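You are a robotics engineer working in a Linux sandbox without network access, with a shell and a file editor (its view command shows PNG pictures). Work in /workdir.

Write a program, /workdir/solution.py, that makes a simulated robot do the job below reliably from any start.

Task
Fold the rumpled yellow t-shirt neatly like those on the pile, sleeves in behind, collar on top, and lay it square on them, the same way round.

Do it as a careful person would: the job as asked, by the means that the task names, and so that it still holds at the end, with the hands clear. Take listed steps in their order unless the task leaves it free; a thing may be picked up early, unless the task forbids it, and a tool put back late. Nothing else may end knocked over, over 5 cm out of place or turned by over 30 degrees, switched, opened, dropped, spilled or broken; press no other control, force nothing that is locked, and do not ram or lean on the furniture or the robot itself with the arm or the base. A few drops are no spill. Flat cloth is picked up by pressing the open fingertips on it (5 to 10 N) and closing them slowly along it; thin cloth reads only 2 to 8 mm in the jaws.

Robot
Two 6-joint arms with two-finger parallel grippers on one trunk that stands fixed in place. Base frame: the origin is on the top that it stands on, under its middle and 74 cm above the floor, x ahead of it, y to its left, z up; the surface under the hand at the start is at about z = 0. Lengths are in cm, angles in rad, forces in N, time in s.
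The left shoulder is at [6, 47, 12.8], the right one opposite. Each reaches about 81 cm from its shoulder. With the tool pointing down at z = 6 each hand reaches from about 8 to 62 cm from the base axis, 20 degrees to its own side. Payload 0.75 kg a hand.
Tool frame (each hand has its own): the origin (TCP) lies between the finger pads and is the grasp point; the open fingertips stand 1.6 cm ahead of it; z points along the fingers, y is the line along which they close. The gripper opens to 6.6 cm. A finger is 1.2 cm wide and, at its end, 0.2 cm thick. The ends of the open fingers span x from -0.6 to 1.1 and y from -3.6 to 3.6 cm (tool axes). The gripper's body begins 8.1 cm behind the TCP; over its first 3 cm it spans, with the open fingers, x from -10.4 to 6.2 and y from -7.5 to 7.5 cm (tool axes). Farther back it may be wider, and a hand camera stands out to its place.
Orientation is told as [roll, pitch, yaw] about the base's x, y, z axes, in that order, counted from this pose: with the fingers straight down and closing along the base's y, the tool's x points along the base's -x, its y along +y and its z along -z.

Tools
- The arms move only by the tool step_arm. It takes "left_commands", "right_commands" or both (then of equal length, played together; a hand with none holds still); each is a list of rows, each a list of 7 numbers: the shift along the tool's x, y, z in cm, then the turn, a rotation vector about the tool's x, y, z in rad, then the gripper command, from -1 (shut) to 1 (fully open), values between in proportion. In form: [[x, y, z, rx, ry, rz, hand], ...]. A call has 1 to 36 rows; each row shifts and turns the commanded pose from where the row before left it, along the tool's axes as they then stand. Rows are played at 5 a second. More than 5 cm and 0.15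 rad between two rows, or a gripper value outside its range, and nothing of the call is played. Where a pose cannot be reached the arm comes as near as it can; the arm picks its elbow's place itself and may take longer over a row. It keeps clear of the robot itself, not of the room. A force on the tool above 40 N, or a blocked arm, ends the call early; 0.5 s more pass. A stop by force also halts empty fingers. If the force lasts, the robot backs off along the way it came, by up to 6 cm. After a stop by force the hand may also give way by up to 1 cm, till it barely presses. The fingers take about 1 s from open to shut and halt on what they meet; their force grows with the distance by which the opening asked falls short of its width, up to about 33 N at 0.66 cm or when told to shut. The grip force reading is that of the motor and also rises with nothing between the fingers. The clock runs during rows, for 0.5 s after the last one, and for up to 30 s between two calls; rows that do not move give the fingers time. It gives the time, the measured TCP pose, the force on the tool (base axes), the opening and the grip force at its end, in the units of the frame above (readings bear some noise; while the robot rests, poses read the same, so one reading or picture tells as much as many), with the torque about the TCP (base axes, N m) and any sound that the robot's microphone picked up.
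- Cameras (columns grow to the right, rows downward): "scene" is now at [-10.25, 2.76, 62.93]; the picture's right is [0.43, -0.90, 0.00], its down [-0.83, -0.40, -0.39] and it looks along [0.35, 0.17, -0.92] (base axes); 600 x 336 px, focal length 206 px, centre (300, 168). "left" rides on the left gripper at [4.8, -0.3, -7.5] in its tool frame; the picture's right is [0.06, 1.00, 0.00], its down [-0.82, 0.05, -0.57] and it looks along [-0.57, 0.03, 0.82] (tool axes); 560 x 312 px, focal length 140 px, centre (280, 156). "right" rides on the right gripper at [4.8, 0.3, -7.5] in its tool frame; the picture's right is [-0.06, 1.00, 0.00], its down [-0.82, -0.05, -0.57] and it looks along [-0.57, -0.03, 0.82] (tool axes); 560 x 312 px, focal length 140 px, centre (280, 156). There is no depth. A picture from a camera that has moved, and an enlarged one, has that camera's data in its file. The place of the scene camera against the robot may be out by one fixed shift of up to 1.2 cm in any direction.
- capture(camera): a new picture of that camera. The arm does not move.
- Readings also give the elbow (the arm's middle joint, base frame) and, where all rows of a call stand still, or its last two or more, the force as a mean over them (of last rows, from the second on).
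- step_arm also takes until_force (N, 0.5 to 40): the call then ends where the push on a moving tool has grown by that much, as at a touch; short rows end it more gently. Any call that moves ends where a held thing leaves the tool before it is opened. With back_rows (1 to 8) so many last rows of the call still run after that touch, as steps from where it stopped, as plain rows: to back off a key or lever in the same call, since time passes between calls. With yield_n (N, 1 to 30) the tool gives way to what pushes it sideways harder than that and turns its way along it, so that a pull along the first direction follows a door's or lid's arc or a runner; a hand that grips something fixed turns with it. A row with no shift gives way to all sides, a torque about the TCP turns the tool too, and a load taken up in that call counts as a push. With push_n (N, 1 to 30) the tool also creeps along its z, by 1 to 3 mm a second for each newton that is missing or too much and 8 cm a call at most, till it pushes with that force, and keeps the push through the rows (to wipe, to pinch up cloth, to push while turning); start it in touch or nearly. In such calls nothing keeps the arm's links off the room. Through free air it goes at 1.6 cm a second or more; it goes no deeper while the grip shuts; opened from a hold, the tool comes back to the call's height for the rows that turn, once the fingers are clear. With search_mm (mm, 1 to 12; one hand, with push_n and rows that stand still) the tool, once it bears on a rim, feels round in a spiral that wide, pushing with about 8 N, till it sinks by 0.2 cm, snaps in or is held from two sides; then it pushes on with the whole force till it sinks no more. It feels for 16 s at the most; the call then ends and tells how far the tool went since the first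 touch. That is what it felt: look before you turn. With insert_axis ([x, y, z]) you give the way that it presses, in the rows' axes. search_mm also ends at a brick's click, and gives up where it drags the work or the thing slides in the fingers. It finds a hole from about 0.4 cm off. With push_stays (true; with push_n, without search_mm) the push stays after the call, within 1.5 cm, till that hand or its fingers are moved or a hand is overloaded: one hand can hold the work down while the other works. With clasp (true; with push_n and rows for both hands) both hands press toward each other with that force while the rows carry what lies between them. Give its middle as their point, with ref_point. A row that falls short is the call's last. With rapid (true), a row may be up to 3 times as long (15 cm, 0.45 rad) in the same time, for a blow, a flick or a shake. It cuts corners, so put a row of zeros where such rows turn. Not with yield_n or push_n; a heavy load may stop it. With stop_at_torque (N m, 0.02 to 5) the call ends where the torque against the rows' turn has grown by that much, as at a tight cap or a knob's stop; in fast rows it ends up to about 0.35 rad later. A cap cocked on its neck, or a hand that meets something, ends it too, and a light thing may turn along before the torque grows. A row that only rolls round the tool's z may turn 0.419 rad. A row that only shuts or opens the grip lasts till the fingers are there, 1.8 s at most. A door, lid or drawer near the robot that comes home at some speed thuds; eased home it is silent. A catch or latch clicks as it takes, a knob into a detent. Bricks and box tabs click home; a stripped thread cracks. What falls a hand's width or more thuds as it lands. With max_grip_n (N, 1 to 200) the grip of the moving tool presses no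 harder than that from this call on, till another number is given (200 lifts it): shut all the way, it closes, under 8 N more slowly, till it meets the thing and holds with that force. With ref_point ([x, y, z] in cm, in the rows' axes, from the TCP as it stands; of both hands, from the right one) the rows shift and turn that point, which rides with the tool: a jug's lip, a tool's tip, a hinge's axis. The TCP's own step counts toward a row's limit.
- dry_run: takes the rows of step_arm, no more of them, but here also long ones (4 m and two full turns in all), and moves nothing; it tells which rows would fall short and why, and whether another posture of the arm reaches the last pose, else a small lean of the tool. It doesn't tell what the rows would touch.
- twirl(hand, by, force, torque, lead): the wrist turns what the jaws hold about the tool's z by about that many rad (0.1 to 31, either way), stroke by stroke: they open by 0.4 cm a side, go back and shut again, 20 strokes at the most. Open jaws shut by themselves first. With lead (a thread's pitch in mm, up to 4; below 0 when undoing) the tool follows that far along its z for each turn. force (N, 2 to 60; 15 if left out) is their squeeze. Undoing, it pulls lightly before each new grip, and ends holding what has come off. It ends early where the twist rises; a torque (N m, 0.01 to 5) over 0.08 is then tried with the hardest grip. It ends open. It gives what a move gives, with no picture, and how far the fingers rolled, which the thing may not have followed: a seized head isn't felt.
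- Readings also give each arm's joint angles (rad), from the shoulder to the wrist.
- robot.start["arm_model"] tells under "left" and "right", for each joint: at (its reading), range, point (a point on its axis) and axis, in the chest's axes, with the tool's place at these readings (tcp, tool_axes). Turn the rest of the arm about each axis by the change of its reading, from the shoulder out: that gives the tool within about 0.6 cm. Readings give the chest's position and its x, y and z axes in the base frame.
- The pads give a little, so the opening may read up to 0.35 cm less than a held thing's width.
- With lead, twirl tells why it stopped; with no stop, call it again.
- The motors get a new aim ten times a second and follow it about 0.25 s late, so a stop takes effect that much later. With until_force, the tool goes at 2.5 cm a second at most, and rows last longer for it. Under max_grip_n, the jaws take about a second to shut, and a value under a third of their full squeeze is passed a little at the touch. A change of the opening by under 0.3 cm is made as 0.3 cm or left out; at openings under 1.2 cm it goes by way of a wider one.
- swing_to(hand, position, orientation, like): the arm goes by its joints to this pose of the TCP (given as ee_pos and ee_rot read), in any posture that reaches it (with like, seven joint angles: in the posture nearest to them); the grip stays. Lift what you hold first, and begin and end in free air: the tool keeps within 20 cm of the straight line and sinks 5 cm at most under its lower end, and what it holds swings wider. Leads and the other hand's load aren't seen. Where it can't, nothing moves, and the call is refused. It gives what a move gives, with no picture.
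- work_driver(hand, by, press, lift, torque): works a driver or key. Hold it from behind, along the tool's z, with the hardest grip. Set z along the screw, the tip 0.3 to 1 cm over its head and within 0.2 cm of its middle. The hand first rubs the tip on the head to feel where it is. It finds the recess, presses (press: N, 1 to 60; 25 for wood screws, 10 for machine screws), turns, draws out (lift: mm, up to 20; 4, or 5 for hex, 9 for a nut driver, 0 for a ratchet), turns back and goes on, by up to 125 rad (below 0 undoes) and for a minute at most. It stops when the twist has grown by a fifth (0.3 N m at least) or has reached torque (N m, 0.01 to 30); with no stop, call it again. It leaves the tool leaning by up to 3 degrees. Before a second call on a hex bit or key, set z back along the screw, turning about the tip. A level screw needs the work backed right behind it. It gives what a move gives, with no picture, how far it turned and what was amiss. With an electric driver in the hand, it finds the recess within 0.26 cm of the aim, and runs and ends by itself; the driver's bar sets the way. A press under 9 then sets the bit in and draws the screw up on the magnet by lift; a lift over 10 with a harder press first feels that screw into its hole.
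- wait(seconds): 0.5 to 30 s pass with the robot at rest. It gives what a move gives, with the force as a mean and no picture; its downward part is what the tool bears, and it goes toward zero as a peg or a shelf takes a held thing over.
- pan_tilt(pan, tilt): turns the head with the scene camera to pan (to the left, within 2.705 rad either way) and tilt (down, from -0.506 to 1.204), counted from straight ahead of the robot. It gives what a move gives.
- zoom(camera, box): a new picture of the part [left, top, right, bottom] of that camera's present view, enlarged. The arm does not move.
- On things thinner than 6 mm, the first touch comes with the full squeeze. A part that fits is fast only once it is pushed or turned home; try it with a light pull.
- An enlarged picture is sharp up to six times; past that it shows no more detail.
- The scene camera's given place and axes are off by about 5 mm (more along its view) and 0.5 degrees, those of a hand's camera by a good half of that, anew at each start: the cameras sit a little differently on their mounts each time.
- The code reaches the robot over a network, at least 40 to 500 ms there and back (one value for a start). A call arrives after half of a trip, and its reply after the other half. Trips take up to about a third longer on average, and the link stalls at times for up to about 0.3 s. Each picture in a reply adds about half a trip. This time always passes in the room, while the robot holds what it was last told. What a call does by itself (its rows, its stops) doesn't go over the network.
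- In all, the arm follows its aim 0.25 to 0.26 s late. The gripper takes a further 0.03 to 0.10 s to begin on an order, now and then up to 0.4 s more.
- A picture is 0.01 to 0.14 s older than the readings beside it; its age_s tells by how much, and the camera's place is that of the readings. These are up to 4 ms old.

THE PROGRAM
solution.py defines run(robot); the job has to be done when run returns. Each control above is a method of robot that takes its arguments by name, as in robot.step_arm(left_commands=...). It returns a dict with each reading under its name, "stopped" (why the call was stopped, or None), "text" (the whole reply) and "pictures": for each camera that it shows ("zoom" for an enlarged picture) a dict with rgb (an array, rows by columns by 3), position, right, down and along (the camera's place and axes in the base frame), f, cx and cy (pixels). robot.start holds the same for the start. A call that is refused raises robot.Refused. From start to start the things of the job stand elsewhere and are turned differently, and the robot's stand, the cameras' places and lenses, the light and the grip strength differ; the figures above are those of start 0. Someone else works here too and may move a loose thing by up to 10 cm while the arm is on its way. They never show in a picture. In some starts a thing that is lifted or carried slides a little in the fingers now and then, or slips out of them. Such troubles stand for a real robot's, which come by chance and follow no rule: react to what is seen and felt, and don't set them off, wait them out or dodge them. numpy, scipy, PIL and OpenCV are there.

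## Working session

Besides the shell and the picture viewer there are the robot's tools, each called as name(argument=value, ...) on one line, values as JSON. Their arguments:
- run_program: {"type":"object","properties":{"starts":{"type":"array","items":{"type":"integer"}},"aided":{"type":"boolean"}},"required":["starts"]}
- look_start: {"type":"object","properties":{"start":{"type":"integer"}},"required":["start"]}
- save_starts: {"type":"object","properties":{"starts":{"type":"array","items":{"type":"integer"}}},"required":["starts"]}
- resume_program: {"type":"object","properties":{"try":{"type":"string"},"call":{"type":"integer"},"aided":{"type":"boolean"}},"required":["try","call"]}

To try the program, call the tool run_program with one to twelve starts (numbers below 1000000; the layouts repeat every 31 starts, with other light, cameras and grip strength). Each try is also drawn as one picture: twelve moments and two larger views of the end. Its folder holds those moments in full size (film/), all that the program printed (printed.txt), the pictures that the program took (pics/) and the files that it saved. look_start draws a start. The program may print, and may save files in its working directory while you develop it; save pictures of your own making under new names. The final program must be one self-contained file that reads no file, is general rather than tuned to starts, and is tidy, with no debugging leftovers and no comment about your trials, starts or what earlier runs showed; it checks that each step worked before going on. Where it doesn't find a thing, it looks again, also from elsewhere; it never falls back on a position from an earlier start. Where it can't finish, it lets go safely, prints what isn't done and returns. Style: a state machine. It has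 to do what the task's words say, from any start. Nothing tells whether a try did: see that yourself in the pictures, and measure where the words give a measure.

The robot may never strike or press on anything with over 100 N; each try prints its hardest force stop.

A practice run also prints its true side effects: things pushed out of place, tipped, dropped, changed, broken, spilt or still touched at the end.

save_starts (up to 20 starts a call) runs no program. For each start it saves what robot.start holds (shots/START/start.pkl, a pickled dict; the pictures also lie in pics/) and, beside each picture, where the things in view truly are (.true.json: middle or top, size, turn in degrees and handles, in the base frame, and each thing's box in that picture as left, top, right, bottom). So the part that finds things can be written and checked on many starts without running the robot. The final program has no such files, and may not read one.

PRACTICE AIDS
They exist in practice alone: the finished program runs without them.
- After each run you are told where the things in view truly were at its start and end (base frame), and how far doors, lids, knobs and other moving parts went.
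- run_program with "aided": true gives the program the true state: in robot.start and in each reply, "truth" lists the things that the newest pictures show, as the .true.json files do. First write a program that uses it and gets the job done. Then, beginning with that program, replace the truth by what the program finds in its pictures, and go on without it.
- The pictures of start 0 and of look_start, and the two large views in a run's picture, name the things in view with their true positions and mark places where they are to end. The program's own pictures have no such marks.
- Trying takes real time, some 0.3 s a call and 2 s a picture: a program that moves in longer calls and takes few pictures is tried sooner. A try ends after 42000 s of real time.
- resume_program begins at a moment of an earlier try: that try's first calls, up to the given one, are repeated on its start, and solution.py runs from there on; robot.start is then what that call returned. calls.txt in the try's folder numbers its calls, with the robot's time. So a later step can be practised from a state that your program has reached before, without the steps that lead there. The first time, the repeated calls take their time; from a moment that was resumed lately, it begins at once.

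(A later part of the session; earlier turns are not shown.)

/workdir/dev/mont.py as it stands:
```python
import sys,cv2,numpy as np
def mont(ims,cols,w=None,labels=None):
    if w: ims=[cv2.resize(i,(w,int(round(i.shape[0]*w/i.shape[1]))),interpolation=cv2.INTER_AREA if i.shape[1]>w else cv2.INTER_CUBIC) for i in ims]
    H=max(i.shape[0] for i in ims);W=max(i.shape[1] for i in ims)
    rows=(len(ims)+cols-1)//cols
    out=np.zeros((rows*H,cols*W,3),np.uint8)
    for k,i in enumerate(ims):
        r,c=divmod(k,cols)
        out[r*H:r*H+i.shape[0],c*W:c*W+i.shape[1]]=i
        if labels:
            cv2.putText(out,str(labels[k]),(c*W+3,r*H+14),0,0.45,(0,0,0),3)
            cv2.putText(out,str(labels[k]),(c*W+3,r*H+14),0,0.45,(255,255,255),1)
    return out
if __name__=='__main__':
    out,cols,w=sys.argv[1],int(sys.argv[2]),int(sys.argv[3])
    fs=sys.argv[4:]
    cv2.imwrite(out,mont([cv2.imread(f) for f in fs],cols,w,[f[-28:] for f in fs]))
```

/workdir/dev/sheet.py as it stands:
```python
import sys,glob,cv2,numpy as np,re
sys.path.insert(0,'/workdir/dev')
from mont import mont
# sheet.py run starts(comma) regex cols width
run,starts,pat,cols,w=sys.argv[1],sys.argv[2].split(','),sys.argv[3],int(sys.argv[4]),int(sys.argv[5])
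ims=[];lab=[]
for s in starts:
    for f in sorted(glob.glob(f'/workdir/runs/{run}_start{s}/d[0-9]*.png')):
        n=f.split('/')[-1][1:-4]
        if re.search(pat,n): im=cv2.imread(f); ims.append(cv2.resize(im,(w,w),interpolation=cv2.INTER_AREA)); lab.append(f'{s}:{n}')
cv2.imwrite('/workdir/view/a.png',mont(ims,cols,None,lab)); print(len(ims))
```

```bash
cd /workdir; python dev/sheet.py 033 171,172,168,156,167,160,176,155,175 'end' 4 420; find runs -name pics -maxdepth 2 | wc -l; find runs -path '*pics/*.png' | wc -l; ls shots 2>/dev/null | wc -l
```

```text
11
0
0
31
```

View /workdir/view/a.png

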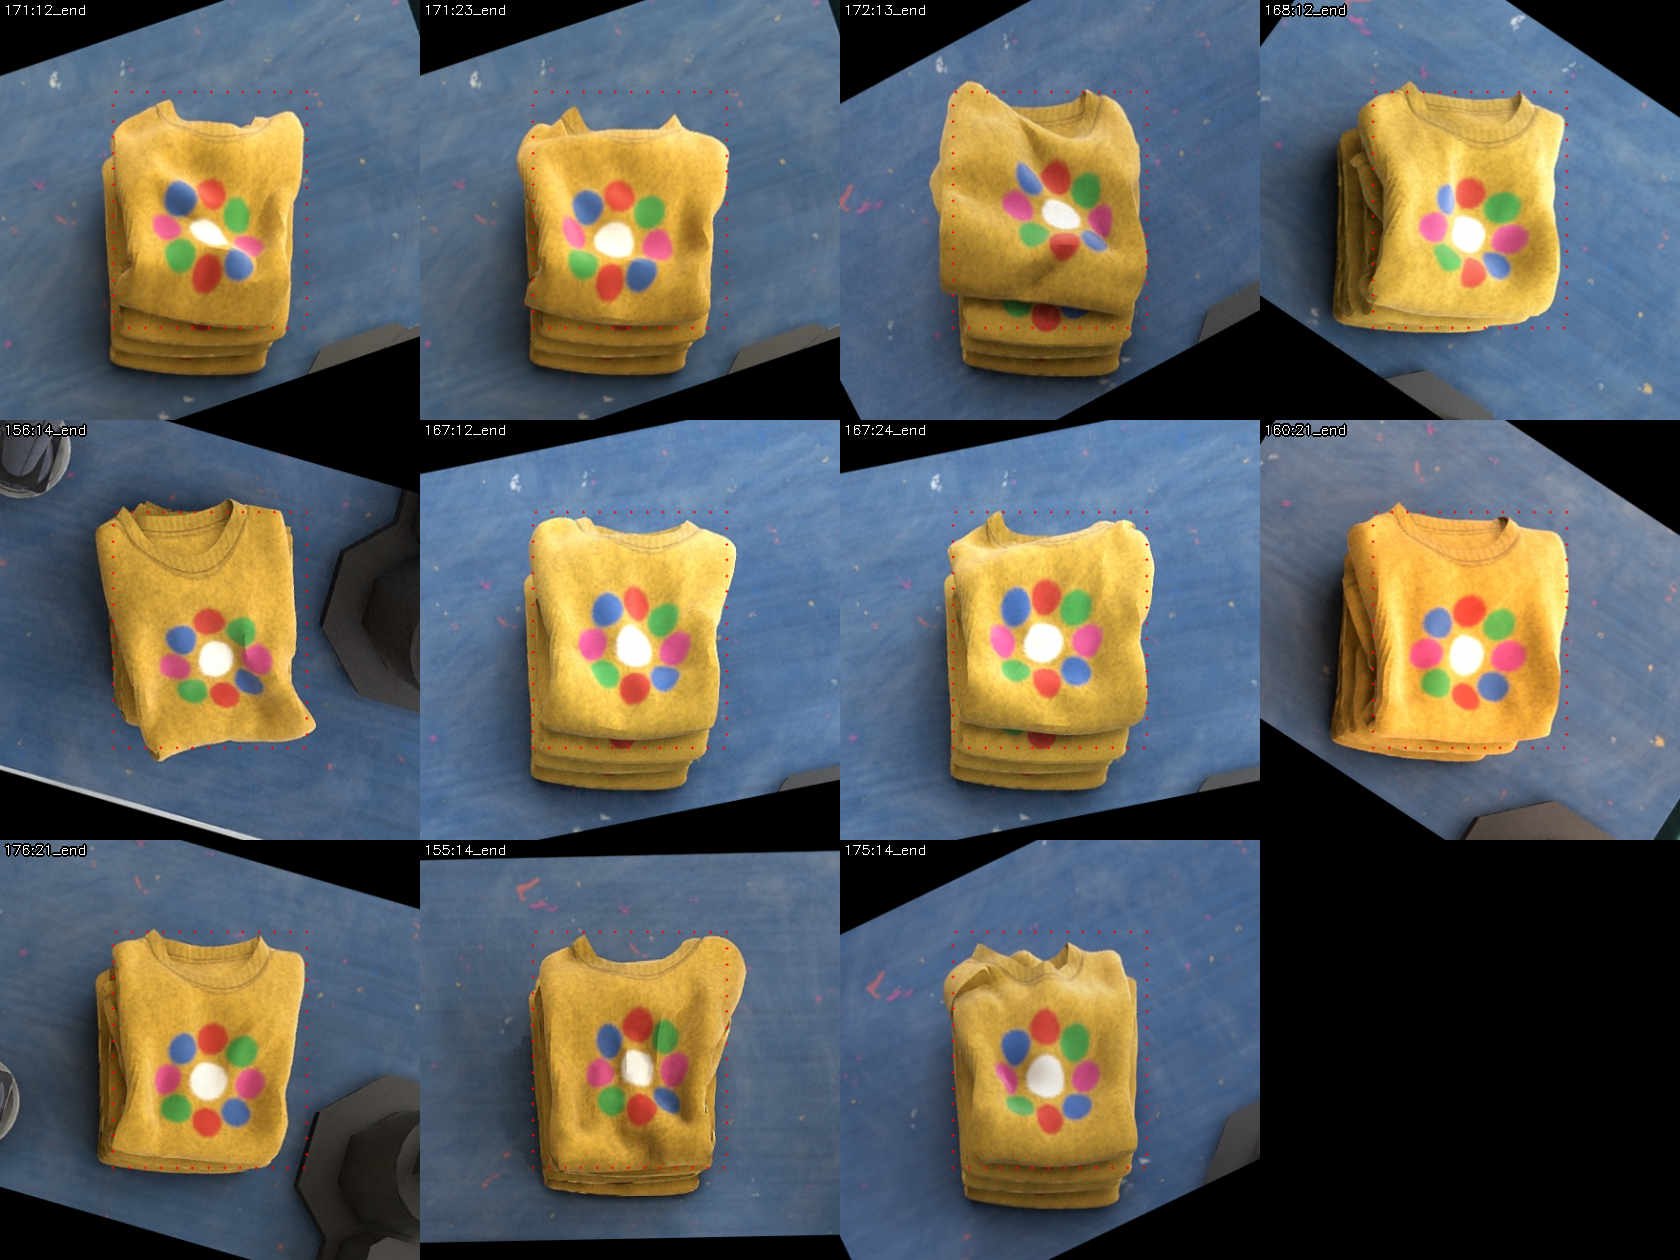

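```bash
cd /workdir; for s in 171 167 172 175 168 176 160 155 156; do echo "== $s"; awk '/LAY_ON_PILE$/{f=1} /END pile/{print; f=0} f' runs/033_start$s/log.txt | grep -E 'plan|laid|END|truth  neck' | cut -c1-250; done
```

```text
== 171
   plan [0.0, 6.0, 10.0, 20.0] 65.7 droop 0.34 [14.5] {'l': ['sw0/28', '41/-15/-6', '86/15/12', '59/0/0'], 'r': ['sw0/0', '41/-15/-6', '41/-15/-6', '32/-0/-6']} 2.2s
     laid [121] 191s/6192 l err[0.6 0.2 0.4] w0.46 | r err[ 0.4 -0.   0.3] w0.69
       truth  neck (0.4 8.9 6.7) own (-2.4 5.6 6.4) (0.7 5.6 6.4) (-6.5 5.5 8.6) (3.5 4.1 9.7) top 10.9 open 0.22 corners (-9.3 8.7 6.2) (-9.1 -7.5 7.3) (5.8 -10.0 7.4) (7.6 9.7 8.2)
   END pile [28.55, -31.87, -0.33] State.TAKE_OFF_PILE [0.92, 0.15, 0.02, 0.43, -0.13, 1.93]
   plan [0.0, 6.0, 10.0, 20.0] 39.5 droop 0.34 [14.5] {'l': ['sw0/28', '41/-15/-6', '86/-0/12', '50/0/-6'], 'r': ['sw0/0', '41/-15/-6', '41/-15/-6', '32/-0/-6']} 2.6s
     laid [234] 379s/10049 l err[0.5 0.3 0.6] w0.49 | r err[ 0.4 -0.   0.4] w0.59
       truth  neck (-0.7 8.7 6.4) own (-1.1 5.7 6.9) (2.5 5.5 6.4) (-4.2 5.2 8.3) (2.5 5.2 9.6) top 10.7 open 0.24 corners (-8.9 9.3 6.4) (-10.1 -7.3 6.4) (6.6 -9.8 8.2) (9.5 7.0 7.2)
   END pile [28.55, -31.87, -0.33] State.GIVE_UP [0.51, 0.76, 0.22, 0.5, 0.13, 2.07]
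== 167
   plan [0.0, 6.0, 10.0, 20.0] 20.3 droop 0.47 [16.0] {'l': ['sw12/0', '41/-30/-6', '86/-15/6', '50/0/0'], 'r': ['sw0/0', '41/-30/-6', '41/-30/-6', '32/-0/-6']} 1.8s
     laid [129] 202s/6212 l err[0.1 0.2 0.3] w0.70 | r err[0.1 0.  0.1] w0.55
       truth  neck (0.8 10.8 6.4) own (-2.9 7.2 6.9) (1.9 7.0 7.3) (-5.5 6.0 7.8) (3.0 7.7 8.6) top 10.7 open 0.25 corners (-8.9 10.2 6.9) (-8.4 -8.3 7.8) (8.1 -9.0 7.8) (10.5 9.0 6.3)
   END pile [29.66, -25.59, -0.19] State.TAKE_OFF_PILE [0.58, 0.15, 0.44, 0.18, 0.18, 1.97]
   plan [0.0, 6.0, 10.0, 20.0] 16.8 droop 0.47 [16.0] {'l': ['sw0/15', '41/-30/-6', '86/-30/6', '50/0/-6'], 'r': ['sw0/0', '41/-30/-6', '41/-30/-6', '32/-0/-6']} 1.9s
     laid [257] 421s/10455 l err[0.3 0.2 0.1] w0.72 | r err[0.1 0.1 0.2] w0.67
       truth  neck (1.1 10.5 6.4) own (-1.7 6.7 6.5) (4.2 6.6 6.4) (-4.2 5.2 8.6) (4.9 6.4 9.8) top 11.5 open 0.23 corners (-9.2 8.9 6.3) (-8.2 -8.0 7.2) (8.9 -8.2 7.1) (6.4 11.9 6.0)
   END pile [29.67, -25.59, -0.19] State.GIVE_UP [0.59, 0.27, 0.73, 0.01, 0.11, 2.33]
== 172
   plan [0.0, 6.0, 10.0, 20.0] 33.0 droop 0.34 [14.5] {'l': ['sw12/15', '50/-15/-6', '77/15/18', '59/0/0'], 'r': ['sw12/0', '41/-15/-6', '41/-15/-6', '32/0/-6']} 2.5s
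     laid [130] 214s/6589 l err[ 0.7  0.3 -1.2] w0.71 | r err[0.2 0.  0.1] w0.71
       truth  neck (-2.4 11.3 6.4) own (-9.2 5.8 6.2) (1.1 5.4 6.4) (-6.6 5.6 9.6) (-6.8 4.1 8.2) top 11.1 open 0.25 corners (-9.8 10.2 8.2) (-10.6 -6.8 6.9) (7.2 -9.2 6.9) (6.3 10.6 7.3)
   END pile [28.42, -29.22, -0.5] State.TAKE_OFF_PILE [0.88, 0.44, 1.1, 0.04, 0.78, 1.54]
== 175
   plan [0.0, 6.0, 10.0, 20.0] 25.9 droop 0.47 [16.0] {'l': ['sw0/15', '41/-30/-6', '86/-15/12', '41/0/0'], 'r': ['sw12/0', '41/-30/-0', '41/-30/-6', '32/-0/-6']} 1.7s
       truth  neck (-0.3 0.5 0.2) own (1.1 -11.4 0.1) (-0.2 -11.5 0.6) (-6.2 -6.1 2.2) (4.7 -7.9 0.1) top 4.1 open 0.25 corners (8.6 -0.6 0.9) (-7.9 -0.5 0.8) (-7.1 -20.2 1.8) (7.7 -21.4 2.3)
   plan [0.0, 6.0, 10.0, 20.0] 34.4 droop 0.47 [16.0] {'l': ['sw0/15', '41/-30/-6', '86/0/12', '41/0/0'], 'r': ['sw-12/0', '41/-30/-6', '41/-30/-12', '32/-0/-6']} 1.6s
     laid [146] 282s/7578 l err[0.1 0.2 0. ] w0.63 | r err[0.  0.1 0.2] w0.81
       truth  neck (-1.8 10.1 7.0) own (-0.9 6.3 6.4) (1.1 5.4 6.6) (-7.2 3.2 9.1) (3.5 4.9 7.2) top 10.9 open 0.24 corners (-9.8 7.8 7.3) (-6.7 -10.1 7.5) (8.4 -9.1 8.1) (6.0 10.5 6.8)
   END pile [25.92, -24.73, -0.44] State.GIVE_UP [0.73, 0.16, 0.04, 0.09, 0.22, 1.41]
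== 168
   plan [0.0, 6.0, 10.0, 20.0] 15.4 droop 0.47 [16.0] {'l': ['sw0/0', '41/-30/-6', '68/-30/-6', '68/-15/-12'], 'r': ['sw0/0', '41/-15/-6', '41/-15/-0', '32/-0/-6']} 1.8s
     laid [117] 207s/6163 l err[0.3 0.1 0.7] w0.66 | r err[0.  0.  0.2] w0.61
       truth  neck (1.0 11.3 6.4) own (-5.1 7.5 6.9) (0.4 8.8 7.2) (-6.0 5.8 7.9) (4.1 5.1 8.8) top 10.4 open 0.27 corners (9.8 9.2 7.0) (-7.9 11.5 6.2) (-9.2 -8.9 8.0) (7.1 -9.9 7.7)
   END pile [28.27, -32.7, 0.59] State.DONE [0.78, 0.06, 0.21, 0.32, 0.21, 0.39]
== 176
       truth  neck (-0.6 -0.2 0.2) own (-4.4 -8.4 0.2) (6.6 -11.7 0.1) (-2.0 -7.0 2.0) (7.1 -6.9 1.7) top 3.8 open 0.3 corners (10.4 -1.8 1.5) (-6.9 0.7 0.7) (-8.9 -20.7 1.8) (9.7 -22.5 1.3)
   plan [6.0, 13.1] 0.3 ['left', ([34.0, 17.0], 38)] {'l': [(-56, 10), (-56, 72), (-56, 12)]} 0.1s
       truth  neck (1.2 -4.5 0.2) own (6.1 -40.1 0.2) (7.8 -34.6 0.4) (6.5 -10.6 0.9) (-5.3 -17.7 0.3) top 7.1 open 0.4 corners (4.8 0.3 4.5) (-0.5 0.7 3.2) (-0.2 -40.7 0.2) (5.0 -42.0 0.9)
   plan [5.8, 19.7] 0.4 [([38.0, 8.0], 158), Diagonal(held=(6.5, -4.2), way=1)] {'l': [(-56, 12), (-30, 48), (-30, 12)], 'r': [(41, 5), (67, 24), (67, 12)]} 0.3s
       truth  neck (-2.2 -5.7 0.4) own (16.4 -41.6 0.4) (26.1 -17.0 0.2) (6.4 -0.6 1.7) (11.5 -19.2 0.1) top 3.3 open 0.54 corners (6.2 -0.3 0.9) (-9.8 -5.3 1.0) (15.9 -44.3 1.2) (26.4 -15.8 0.2)
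   plan [5.6, 6.5] 1.8 [([32.0, 6.0], 135)] {'l': [(5, 5), (-15, 24), (-15, 36)], 'r': [(15, 10), (45, 72), (45, 12)]} 0.5s
       truth  neck (-1.9 0.3 1.0) own (-18.6 -38.7 0.8) (6.7 -39.0 -0.9) (9.2 -12.9 0.1) (-20.6 -9.7 0.1) top 3.0 open 0.8 corners (8.2 -39.9 -0.9) (10.7 -3.6 0.4) (-18.4 -6.7 0.6) (-21.1 -39.3 0.3)
   plan [5.4, 66.7] 1.5 [([31.0, 12.0], 158)] {'l': [(10, 5), (17, 84), (17, 12)], 'r': [(69, 15), (96, 72), (96, 12)]} 0.3s
       truth  neck (0.0 -0.1 0.2) own (-16.1 -37.1 0.5) (11.9 -37.2 0.2) (19.6 -7.3 1.2) (-20.5 -7.9 0.1) top 3.4 open 0.84 corners (12.8 -37.2 0.8) (16.1 -2.3 0.1) (-18.0 -3.5 1.7) (-18.3 -37.4 0.2)
   plan [5.6, 61.0] 1.7 [([32.0, 6.0], 135)] {'l': [(-106, 20), (-65, 24), (-65, 36)], 'r': [(64, 10), (45, 72), (45, 12)]} 0.3s
       truth  neck (-0.1 -0.2 0.2) own (-16.3 -39.8 1.5) (11.0 -40.6 -1.7) (16.0 -12.4 0.1) (-18.4 -11.1 0.1) top 3.6 open 0.88 corners (12.5 -40.0 -1.6) (17.2 -6.2 1.2) (-18.6 -6.4 1.8) (-17.7 -40.0 0.2)
   plan [6.4, 57.3, 5.2, 17.4] 2.0 [-1, ([31.0, 16.0], 30), 'right'] {'l': [(-47, 5), (-157, 12), (-157, 36), (-150, 0)], 'r': [(133, 5), (23, 60), (23, 12), (30, 12)]} 0.5s
     laid [191] 332s/7724 l err[ 0.1  0.  -0.1] w0.47 | r err[-0.1 -0.   0. ] w0.43
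     laid [194] 337s/7847 l err[-0.  -0.1  0.2] w0.47 | r err[0.3 0.2 0. ] w0.43
       truth  neck (-0.5 -0.2 0.2) own (-4.1 -42.0 0.2) (-3.1 -40.4 0.2) (-7.7 -7.1 0.1) (5.1 -7.6 0.6) top 2.4 open 0.47 corners (8.0 -0.1 0.2) (-9.4 -1.4 0.9) (-8.9 -41.6 1.3) (5.9 -41.9 1.3)
   plan [0.0] 4.5 [] {'l': [(-59, 30), (-59, 36), (-59, 36)], 'r': [(121, 50), (121, 60), (121, 36)]} 0.2s
     laid [209] 364s/8497 l err[0.4 0.  0. ] w0.62 | r err[ 0.2 -0.6 -0.4] w0.31
       truth  neck (0.2 0.1 0.2) own (-4.3 -11.3 0.1) (-2.3 -7.8 0.2) (-6.5 -6.5 0.1) (5.6 -7.2 1.7) top 3.8 open 0.27 corners (9.0 -0.2 0.8) (-8.6 -0.7 0.8) (-8.5 -20.8 2.1) (7.2 -20.7 1.6)
   plan [0.0, 6.0, 10.0, 20.0] 10.5 droop 0.65 [17.414014449824542] {'l': ['sw0/0', '41/-30/-6', '41/-30/-6', '32/0/-6'], 'r': ['sw12/0', '50/-30/-0', '41/-30/-6', '32/0/-12']} 0.7s
     laid [246] 415s/9855 l err[ 0.9  0.3 -0.2] w0.74 | r err[0.1 0.2 0. ] w0.66
       truth  neck (0.5 10.4 6.4) own (-5.9 7.3 7.3) (1.3 8.2 6.4) (-6.1 5.4 7.5) (5.5 3.1 8.9) top 10.1 open 0.25 corners (9.5 9.4 6.9) (-8.9 10.0 6.9) (-9.4 -9.5 8.1) (6.5 -10.6 6.8)
   END pile [10.69, -20.45, 0.29] State.DONE [0.3, 0.14, 0.16, 0.28, -0.02, 0.13]
== 160
   plan [0.0, 6.0, 10.0, 20.0] 10.1 droop 0.65 [17.95488553338805] {'l': ['sw0/0', '41/-30/-6', '41/-30/-6', '41/0/-6'], 'r': ['sw-12/0', '41/-30/-6', '41/-30/-0', '32/-0/-6']} 1.2s
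     laid [255] 456s/10115 l err[ 0.7  0.4 -0.1] w0.68 | r err[ 0.1 -0.1  0.2] w0.64
       truth  neck (-0.6 11.4 6.2) own (-6.5 7.5 7.5) (3.9 5.9 6.4) (-3.6 7.1 7.4) (2.7 6.4 8.4) top 10.1 open 0.29 corners (9.8 9.4 6.0) (-10.9 10.6 6.5) (-9.7 -9.4 7.7) (7.0 -10.1 8.7)
   END pile [22.45, -22.17, 0.58] State.DONE [0.45, 0.27, 0.14, 0.17, 0.22, 0.32]
== 155
   plan [0.0, 6.0, 10.0, 20.0] 13.0 droop 0.65 [18.385574093703738] {'l': ['sw-12/0', '41/-30/-6', '50/-30/0', '32/0/-6'], 'r': ['sw12/0', '59/-30/-0', '41/-30/-6', '32/-0/-6']} 1.1s
     laid [149] 245s/6736 l err[0.1 0.  0.3] w0.60 | r err[ 0.1 -0.   0.3] w0.64
       truth  neck (1.6 9.6 6.5) own (-8.1 6.7 7.7) (2.9 6.7 7.7) (-2.1 8.1 7.4) (5.9 2.3 9.1) top 11.3 open 0.25 corners (11.3 8.6 7.7) (-8.0 9.1 7.5) (-6.5 -11.4 8.1) (7.3 -11.0 8.3)
   END pile [22.98, -8.68, -0.01] State.DONE [0.56, 0.36, 0.32, 0.19, 0.61, 0.84]
== 156
   plan [0.0, 6.0, 10.0, 20.0] 16.0 droop 0.65 [18.383568332505433] {'l': ['sw24/0', '41/-15/-0', '41/-30/-6', '32/-15/-6'], 'r': ['sw0/0', '41/-30/-6', '50/-30/0', '41/-0/-6']} 0.9s
     laid [159] 246s/7208 l err[-0.  -0.   0.1] w0.63 | r err[-0.1 -0.  -0.1] w0.49
       truth  neck (-2.7 10.5 6.4) own (-3.2 6.0 7.0) (1.3 6.1 6.9) (-6.5 5.2 8.7) (4.2 5.5 7.3) top 10.4 open 0.26 corners (7.2 11.1 7.0) (-10.3 9.8 7.2) (-5.4 -11.8 8.9) (9.8 -9.1 7.9)
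   END pile [11.06, 21.99, -2.86] State.DONE [0.66, 0.23, 0.02, 0.65, 0.33, 0.0]
```

View /workdir/runs/033_start167/film.png

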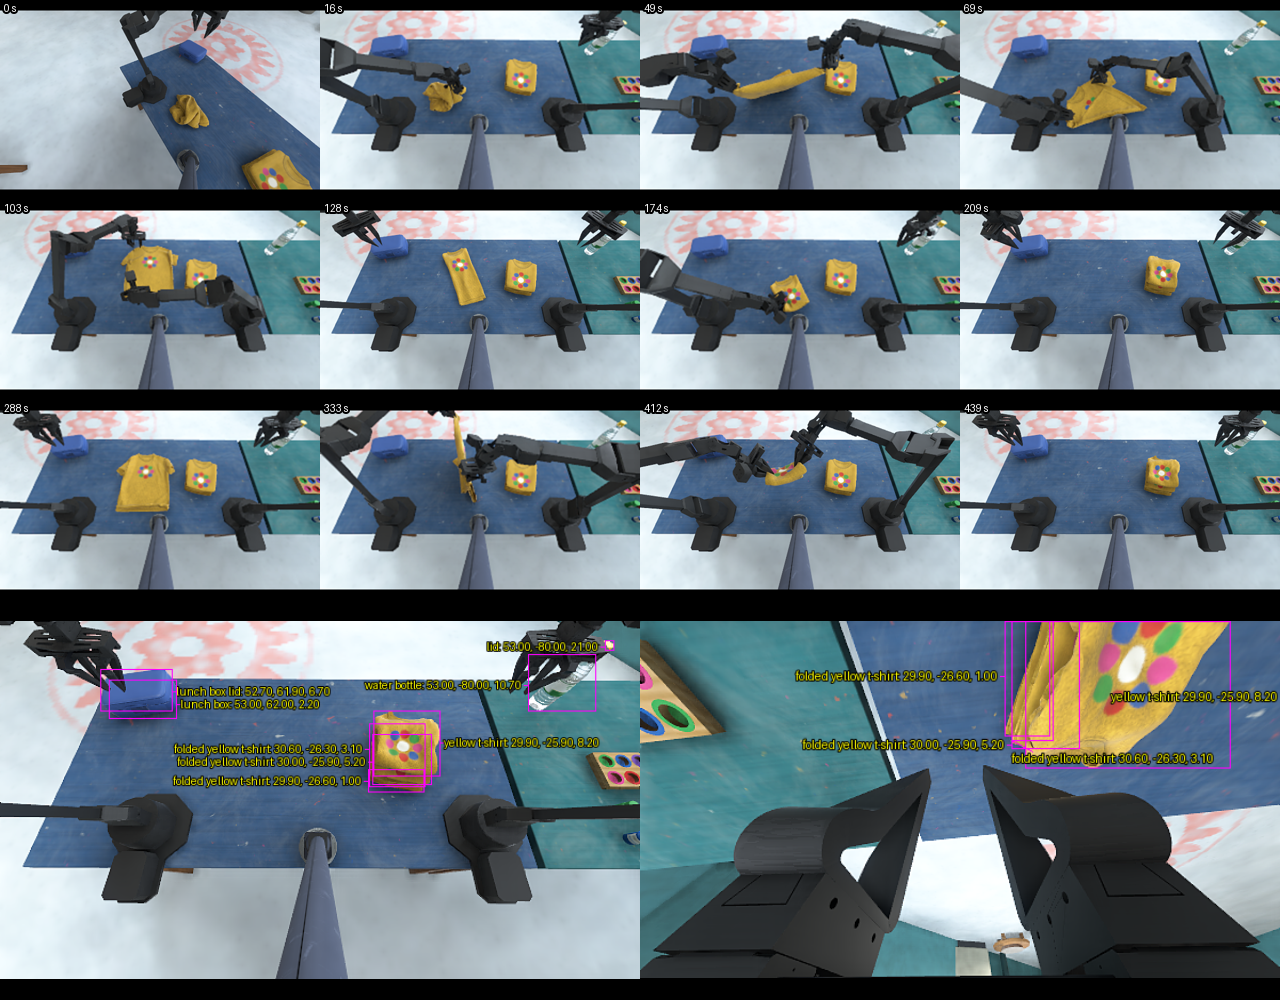

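```bash
cd /workdir; for s in 171 167 172 175 168 176 160 155; do echo "== $s"; grep -B3 'LAY_ON_PILE$' runs/033_start$s/log.txt | grep -E 'look|truth' | sed -E 's/ own .* top / top /; s/look area [0-9]+ print [0-9]+ \| //' | cut -c1-190; done; awk '/LAY_ON_PILE$/{f=1} /END pile/{print; f=0; exit} f' runs/033_start167/log.txt | grep -v press | cut -c1-250; python dev/sheet.py 033 171,167 'held' 5 336
```

```text
== 171
[84] 141s/3965 len 22.2 top 1.4 hem(r 0.12 s -0.02) side-1(9.7..9.3 r 0.19 b 0.4) side1(7.6..7.2 r 0.12 b 0.2) print [ -0.2 -12.5] wr 0
       truth  neck (0.5 0.4 0.2) top 4.4 open 0.26 corners (7.1 1.0 1.6) (-9.1 -1.4 0.1) (-8.7 -20.9 0.8) (6.1 -20.9 1.5)
[200] 331s/8946 len 21.7 top 1.3 hem(r 0.15 s -0.07) side-1(10.0..8.2 r 0.11 b 0.3) side1(10.1..8.3 r 0.08 b 0.2) print [ -0.8 -13. ] wr 0
       truth  neck (0.4 0.4 0.2) top 3.9 open 0.28 corners (10.6 -1.4 0.9) (-7.5 0.3 0.3) (-8.6 -20.6 1.5) (7.4 -21.4 1.8)
== 167
[97] 156s/4324 len 22.1 top 1.1 hem(r 0.16 s 0.03) side-1(10.2..9.3 r 0.16 b 0.3) side1(8.3..7.4 r 0.10 b 0.2) print [ -0.2 -12.7] wr 0
       truth  neck (-0.3 0.1 0.2) top 3.8 open 0.28 corners (8.6 -0.3 0.5) (-9.9 -0.8 1.4) (-9.4 -21.1 1.7) (7.0 -21.4 2.2)
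[226] 376s/9626 len 21.7 top 1.2 hem(r 0.09 s 0.07) side-1(9.3..8.8 r 0.11 b 0.3) side1(9.0..8.4 r 0.12 b 0.2) print [ -0.6 -12.1] wr 0
       truth  neck (1.5 0.1 0.2) top 3.8 open 0.27 corners (6.6 1.6 0.4) (-9.0 -0.7 0.9) (-8.7 -21.7 0.8) (8.4 -20.9 1.2)
== 172
[99] 169s/4893 len 22.3 top 1.1 hem(r 0.18 s -0.01) side-1(9.6..10.3 r 0.37 b 0.5) side1(9.3..10.0 r 0.17 b 0.2) print [  0.8 -13.1] wr 0
       truth  neck (-0.5 -0.1 0.2) top 4.5 open 0.29 corners (-5.1 1.1 1.1) (-8.6 -22.4 1.5) (9.3 -22.0 1.9) (8.0 -0.3 1.4)
== 175
[99] 199s/5072 len 21.7 top 1.6 hem(r 0.13 s -0.04) side-1(8.3..7.7 r 0.05 b 0.1) side1(8.9..8.3 r 0.08 b 0.2) print [  0.4 -12.6] wr 0
       truth  neck (0.1 0.5 0.2) top 4.2 open 0.26 corners (9.0 -0.8 0.7) (-7.6 -0.2 0.8) (-6.7 -20.8 1.3) (7.9 -21.6 2.2)
[116] 230s/5781 len 21.4 top 1.4 hem(r 0.15 s -0.08) side-1(8.2..7.6 r 0.30 b 0.4) side1(8.7..8.1 r 0.11 b 0.2) print [  0.4 -12.4] wr 0
       truth  neck (-0.3 0.5 0.2) top 4.1 open 0.25 corners (8.6 -0.6 0.9) (-7.9 -0.5 0.8) (-7.1 -20.2 1.8) (7.7 -21.4 2.3)
== 168
[85] 156s/4092 len 22.2 top 1.5 hem(r 0.15 s -0.02) side-1(10.8..9.9 r 0.14 b 0.2) side1(8.1..7.1 r 0.19 b 0.2) print [ -0.4 -12.9] wr 0
       truth  neck (0.2 0.2 0.2) top 3.5 open 0.28 corners (8.6 -0.9 1.0) (-8.5 0.7 0.7) (-10.2 -20.1 1.2) (6.4 -21.6 2.0)
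== 176
[214] 371s/8597 len 21.5 top 1.3 hem(r 0.11 s -0.01) side-1(9.1..8.4 r 0.48 b 1.1) side1(8.8..8.1 r 0.05 b 0.1) print [  0.7 -12.5] wr 0
       truth  neck (0.2 0.1 0.2) top 3.8 open 0.27 corners (9.0 -0.2 0.8) (-8.6 -0.7 0.8) (-8.5 -20.8 2.1) (7.2 -20.7 1.6)
== 160
[222] 406s/9147 len 22.1 top 1.2 hem(r 0.24 s -0.01) side-1(9.8..9.1 r 0.40 b 0.9) side1(9.3..8.6 r 0.17 b 0.1) print [  0.1 -12.6] wr 0
       truth  neck (-0.7 0.3 0.2) top 3.5 open 0.29 corners (9.2 -0.8 0.9) (-9.8 -0.8 0.7) (-9.5 -20.5 1.4) (7.5 -21.4 1.1)
== 155
[118] 202s/5163 len 21.3 top 2.4 hem(r 0.23 s 0.04) side-1(8.6..8.0 r 0.06 b 0.1) side1(9.0..8.4 r 0.19 b 0.5) print [  0.6 -10.9] wr 0
       truth  neck (1.3 0.4 0.2) top 4.0 open 0.26 corners (9.8 0.7 1.2) (-8.1 -0.7 1.1) (-6.8 -20.9 1.9) (9.0 -19.6 2.6)
[97] 156s/4324 LAY_ON_PILE
   plan [0.0, 6.0, 10.0, 20.0] 20.3 droop 0.47 [16.0] {'l': ['sw12/0', '41/-30/-6', '86/-15/6', '50/0/0'], 'r': ['sw0/0', '41/-30/-6', '41/-30/-6', '32/-0/-6']} 1.8s
   TEXT 115 stopped in row 2 (right hand): the held thing left the tool; the commanded pose is now the measured one
     carry [118] 192s/5747 l [18.  10.7 21.8] lag[-0.5 -0.2 -0.6] w0.70 q[ 1.  -0.4  2.1  0.7  0.8 -1.8] | r [22.   2.1 22.1] lag[-0.3 -0.1 -0.3] w0.55 q[0.9 0.5 1.  0.9 1.6 0.6]
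       truth hands(0.0 0.0 22.0) neck (2.2 5.0 9.3) own (-2.2 1.7 11.4) (2.8 2.1 11.1) (-4.8 2.5 13.5) (3.5 4.9 13.7) top 26.5 open 0.15 
   find_pile err 0.30 shift 0.0
     costs [0. 0. 0. 6.]
     carry [122] 197s/5970 l [ 37.1 -22.6  24.1] lag[-0.3 -0.3 -0.2] w0.70 q[ 1.   0.9  0.6  1.3  0.6 -2.4] | r [ 35.7 -31.3  24. ] lag[ 0.   0.3 -0.4] w0.55 q[-0.   0.   1.7  0.8  1.8  0.3]
       truth hands(0.0 0.0 24.1) neck (1.4 5.2 10.9) own (-2.7 2.1 13.2) (2.4 2.4 12.7) (-5.1 2.3 15.6) (2.9 5.3 15.4) top 27.5 open 0.14 
     carry [124] 198s/6026 l [ 35.5 -22.2  17.9] lag[-0.3 -0.6 -1.1] w0.70 q[ 1.   0.9  0.7  1.2  0.6 -2.4] | r [ 34.  -31.3  17.8] lag[ 0.4  0.2 -0.1] w0.55 q[-0.   0.   1.9  0.8  1.6  0.1]
       truth hands(0.0 0.0 17.8) neck (1.0 6.0 6.4) own (-2.7 2.1 7.0) (2.3 2.9 6.5) (-5.2 2.4 9.3) (2.8 5.3 9.2) top 21.2 open 0.15 
     carry [126] 200s/6107 l [ 31.1 -20.8  12. ] lag[-0.3 -0.4 -1.6] w0.70 q[ 1.   0.9  0.9  1.2  0.7 -2.5] | r [ 29.1 -30.4  11.5] lag[ 0.2  0.2 -0.2] w0.55 q[ 0.1 -0.1  2.3  0.8  1.3 -0.1]
       truth hands(0.0 0.0 11.7) neck (0.8 11.2 6.4) own (-2.6 7.3 6.4) (2.1 7.1 6.6) (-5.2 7.2 7.8) (2.6 10.0 8.1) top 14.6 open 0.21 
     carry [128] 202s/6204 l [ 27.  -20.    8.2] lag[-0.2 -0.2 -1.3] w0.70 q[ 1.2  0.8  1.   0.6  0.6 -2.3] | r [ 25.1 -29.5   7.8] lag[ 0.3  0.2 -0. ] w0.55 q[ 0.3 -0.4  2.5  0.7  0.9 -0.1]
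       truth hands(0.0 0.0 8.0) neck (1.0 14.5 6.4) own (-2.8 10.8 7.0) (1.9 10.6 7.3) (-5.4 9.5 7.8) (3.1 11.2 8.7) top 11.0 open 0.24 
     laid [129] 202s/6212 l err[0.1 0.2 0.3] w0.70 | r err[0.1 0.  0.1] w0.55
[131] 205s/6317 CHECK_PILE
       truth  neck (0.8 10.8 6.4) own (-2.9 7.2 6.9) (1.9 7.0 7.3) (-5.5 6.0 7.8) (3.0 7.7 8.6) top 10.7 open 0.25 corners (-8.9 10.2 6.9) (-8.4 -8.3 7.8) (8.1 -9.0 7.8) (10.5 9.0 6.3)
   END pile [29.66, -25.59, -0.19] State.TAKE_OFF_PILE [0.58, 0.15, 0.44, 0.18, 0.18, 1.97]
20
```

View /workdir/view/a.png

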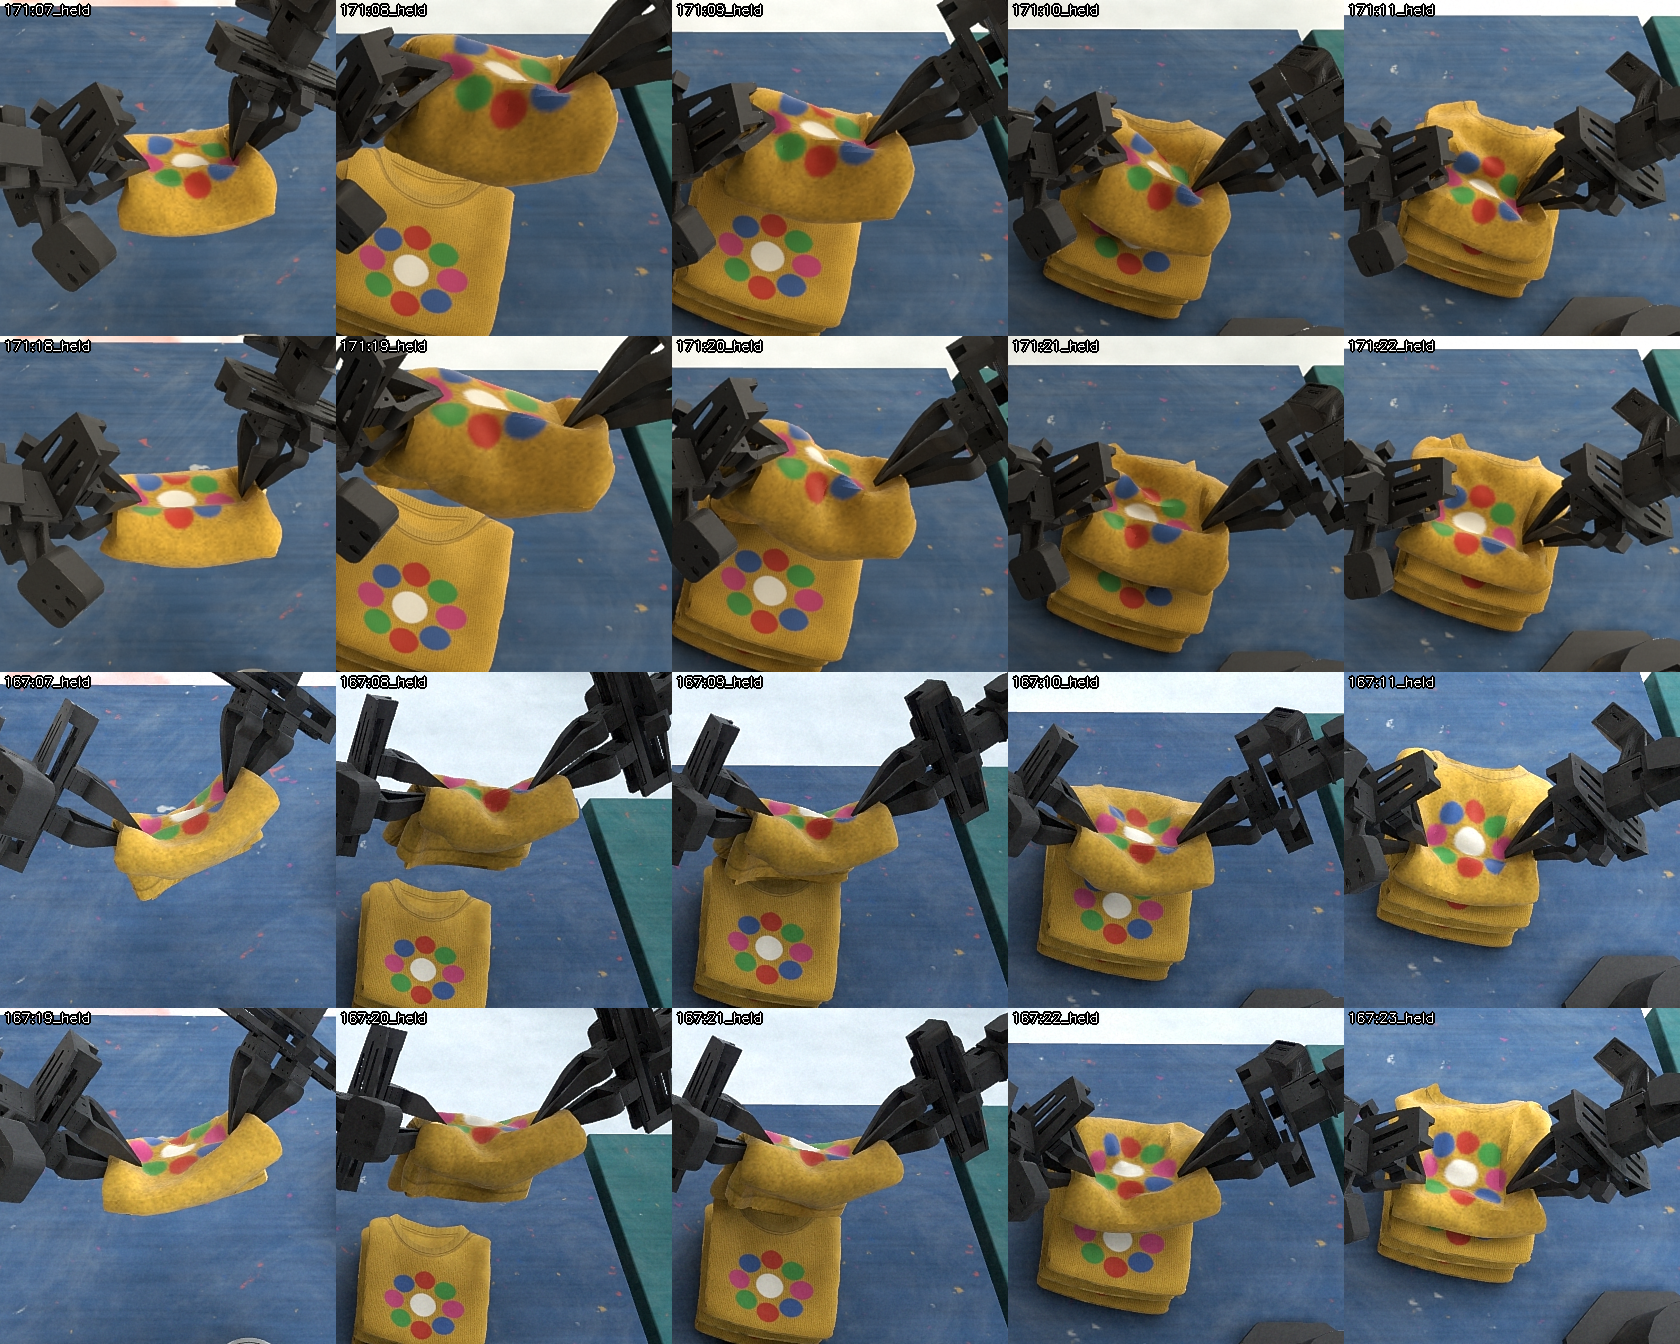

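```bash
cd /workdir; ls; ls runs | tail -15; wc -l src/*; cat dev/variants.py
```

```text
dev
old
pics
runs
shots
solution.py
src
start0
view
fake_start21
fake_start23
fake_start24
fake_start25
fake_start26
fake_start27
fake_start28
fake_start29
fake_start3
fake_start30
fake_start4
fake_start5
fake_start7
fake_start8
fake_start9
   191 src/a_geometry.py
   154 src/b_motion.py
   126 src/c_vision.py
   149 src/d_pattern.py
   309 src/e_room.py
   214 src/f_plan.py
   211 src/g_hands.py
   255 src/h_survey.py
   597 src/i_job.py
  2206 total


BASE = dict(air=0, verbose=1, TIME_LIMIT=345, LAST_RESTART=260, MOST_SETBACKS=4)
VAR = {162: dict(reject=1), 160: dict(reject=1), 176: dict(reject=1), 167: dict(takeoff=1)}
```

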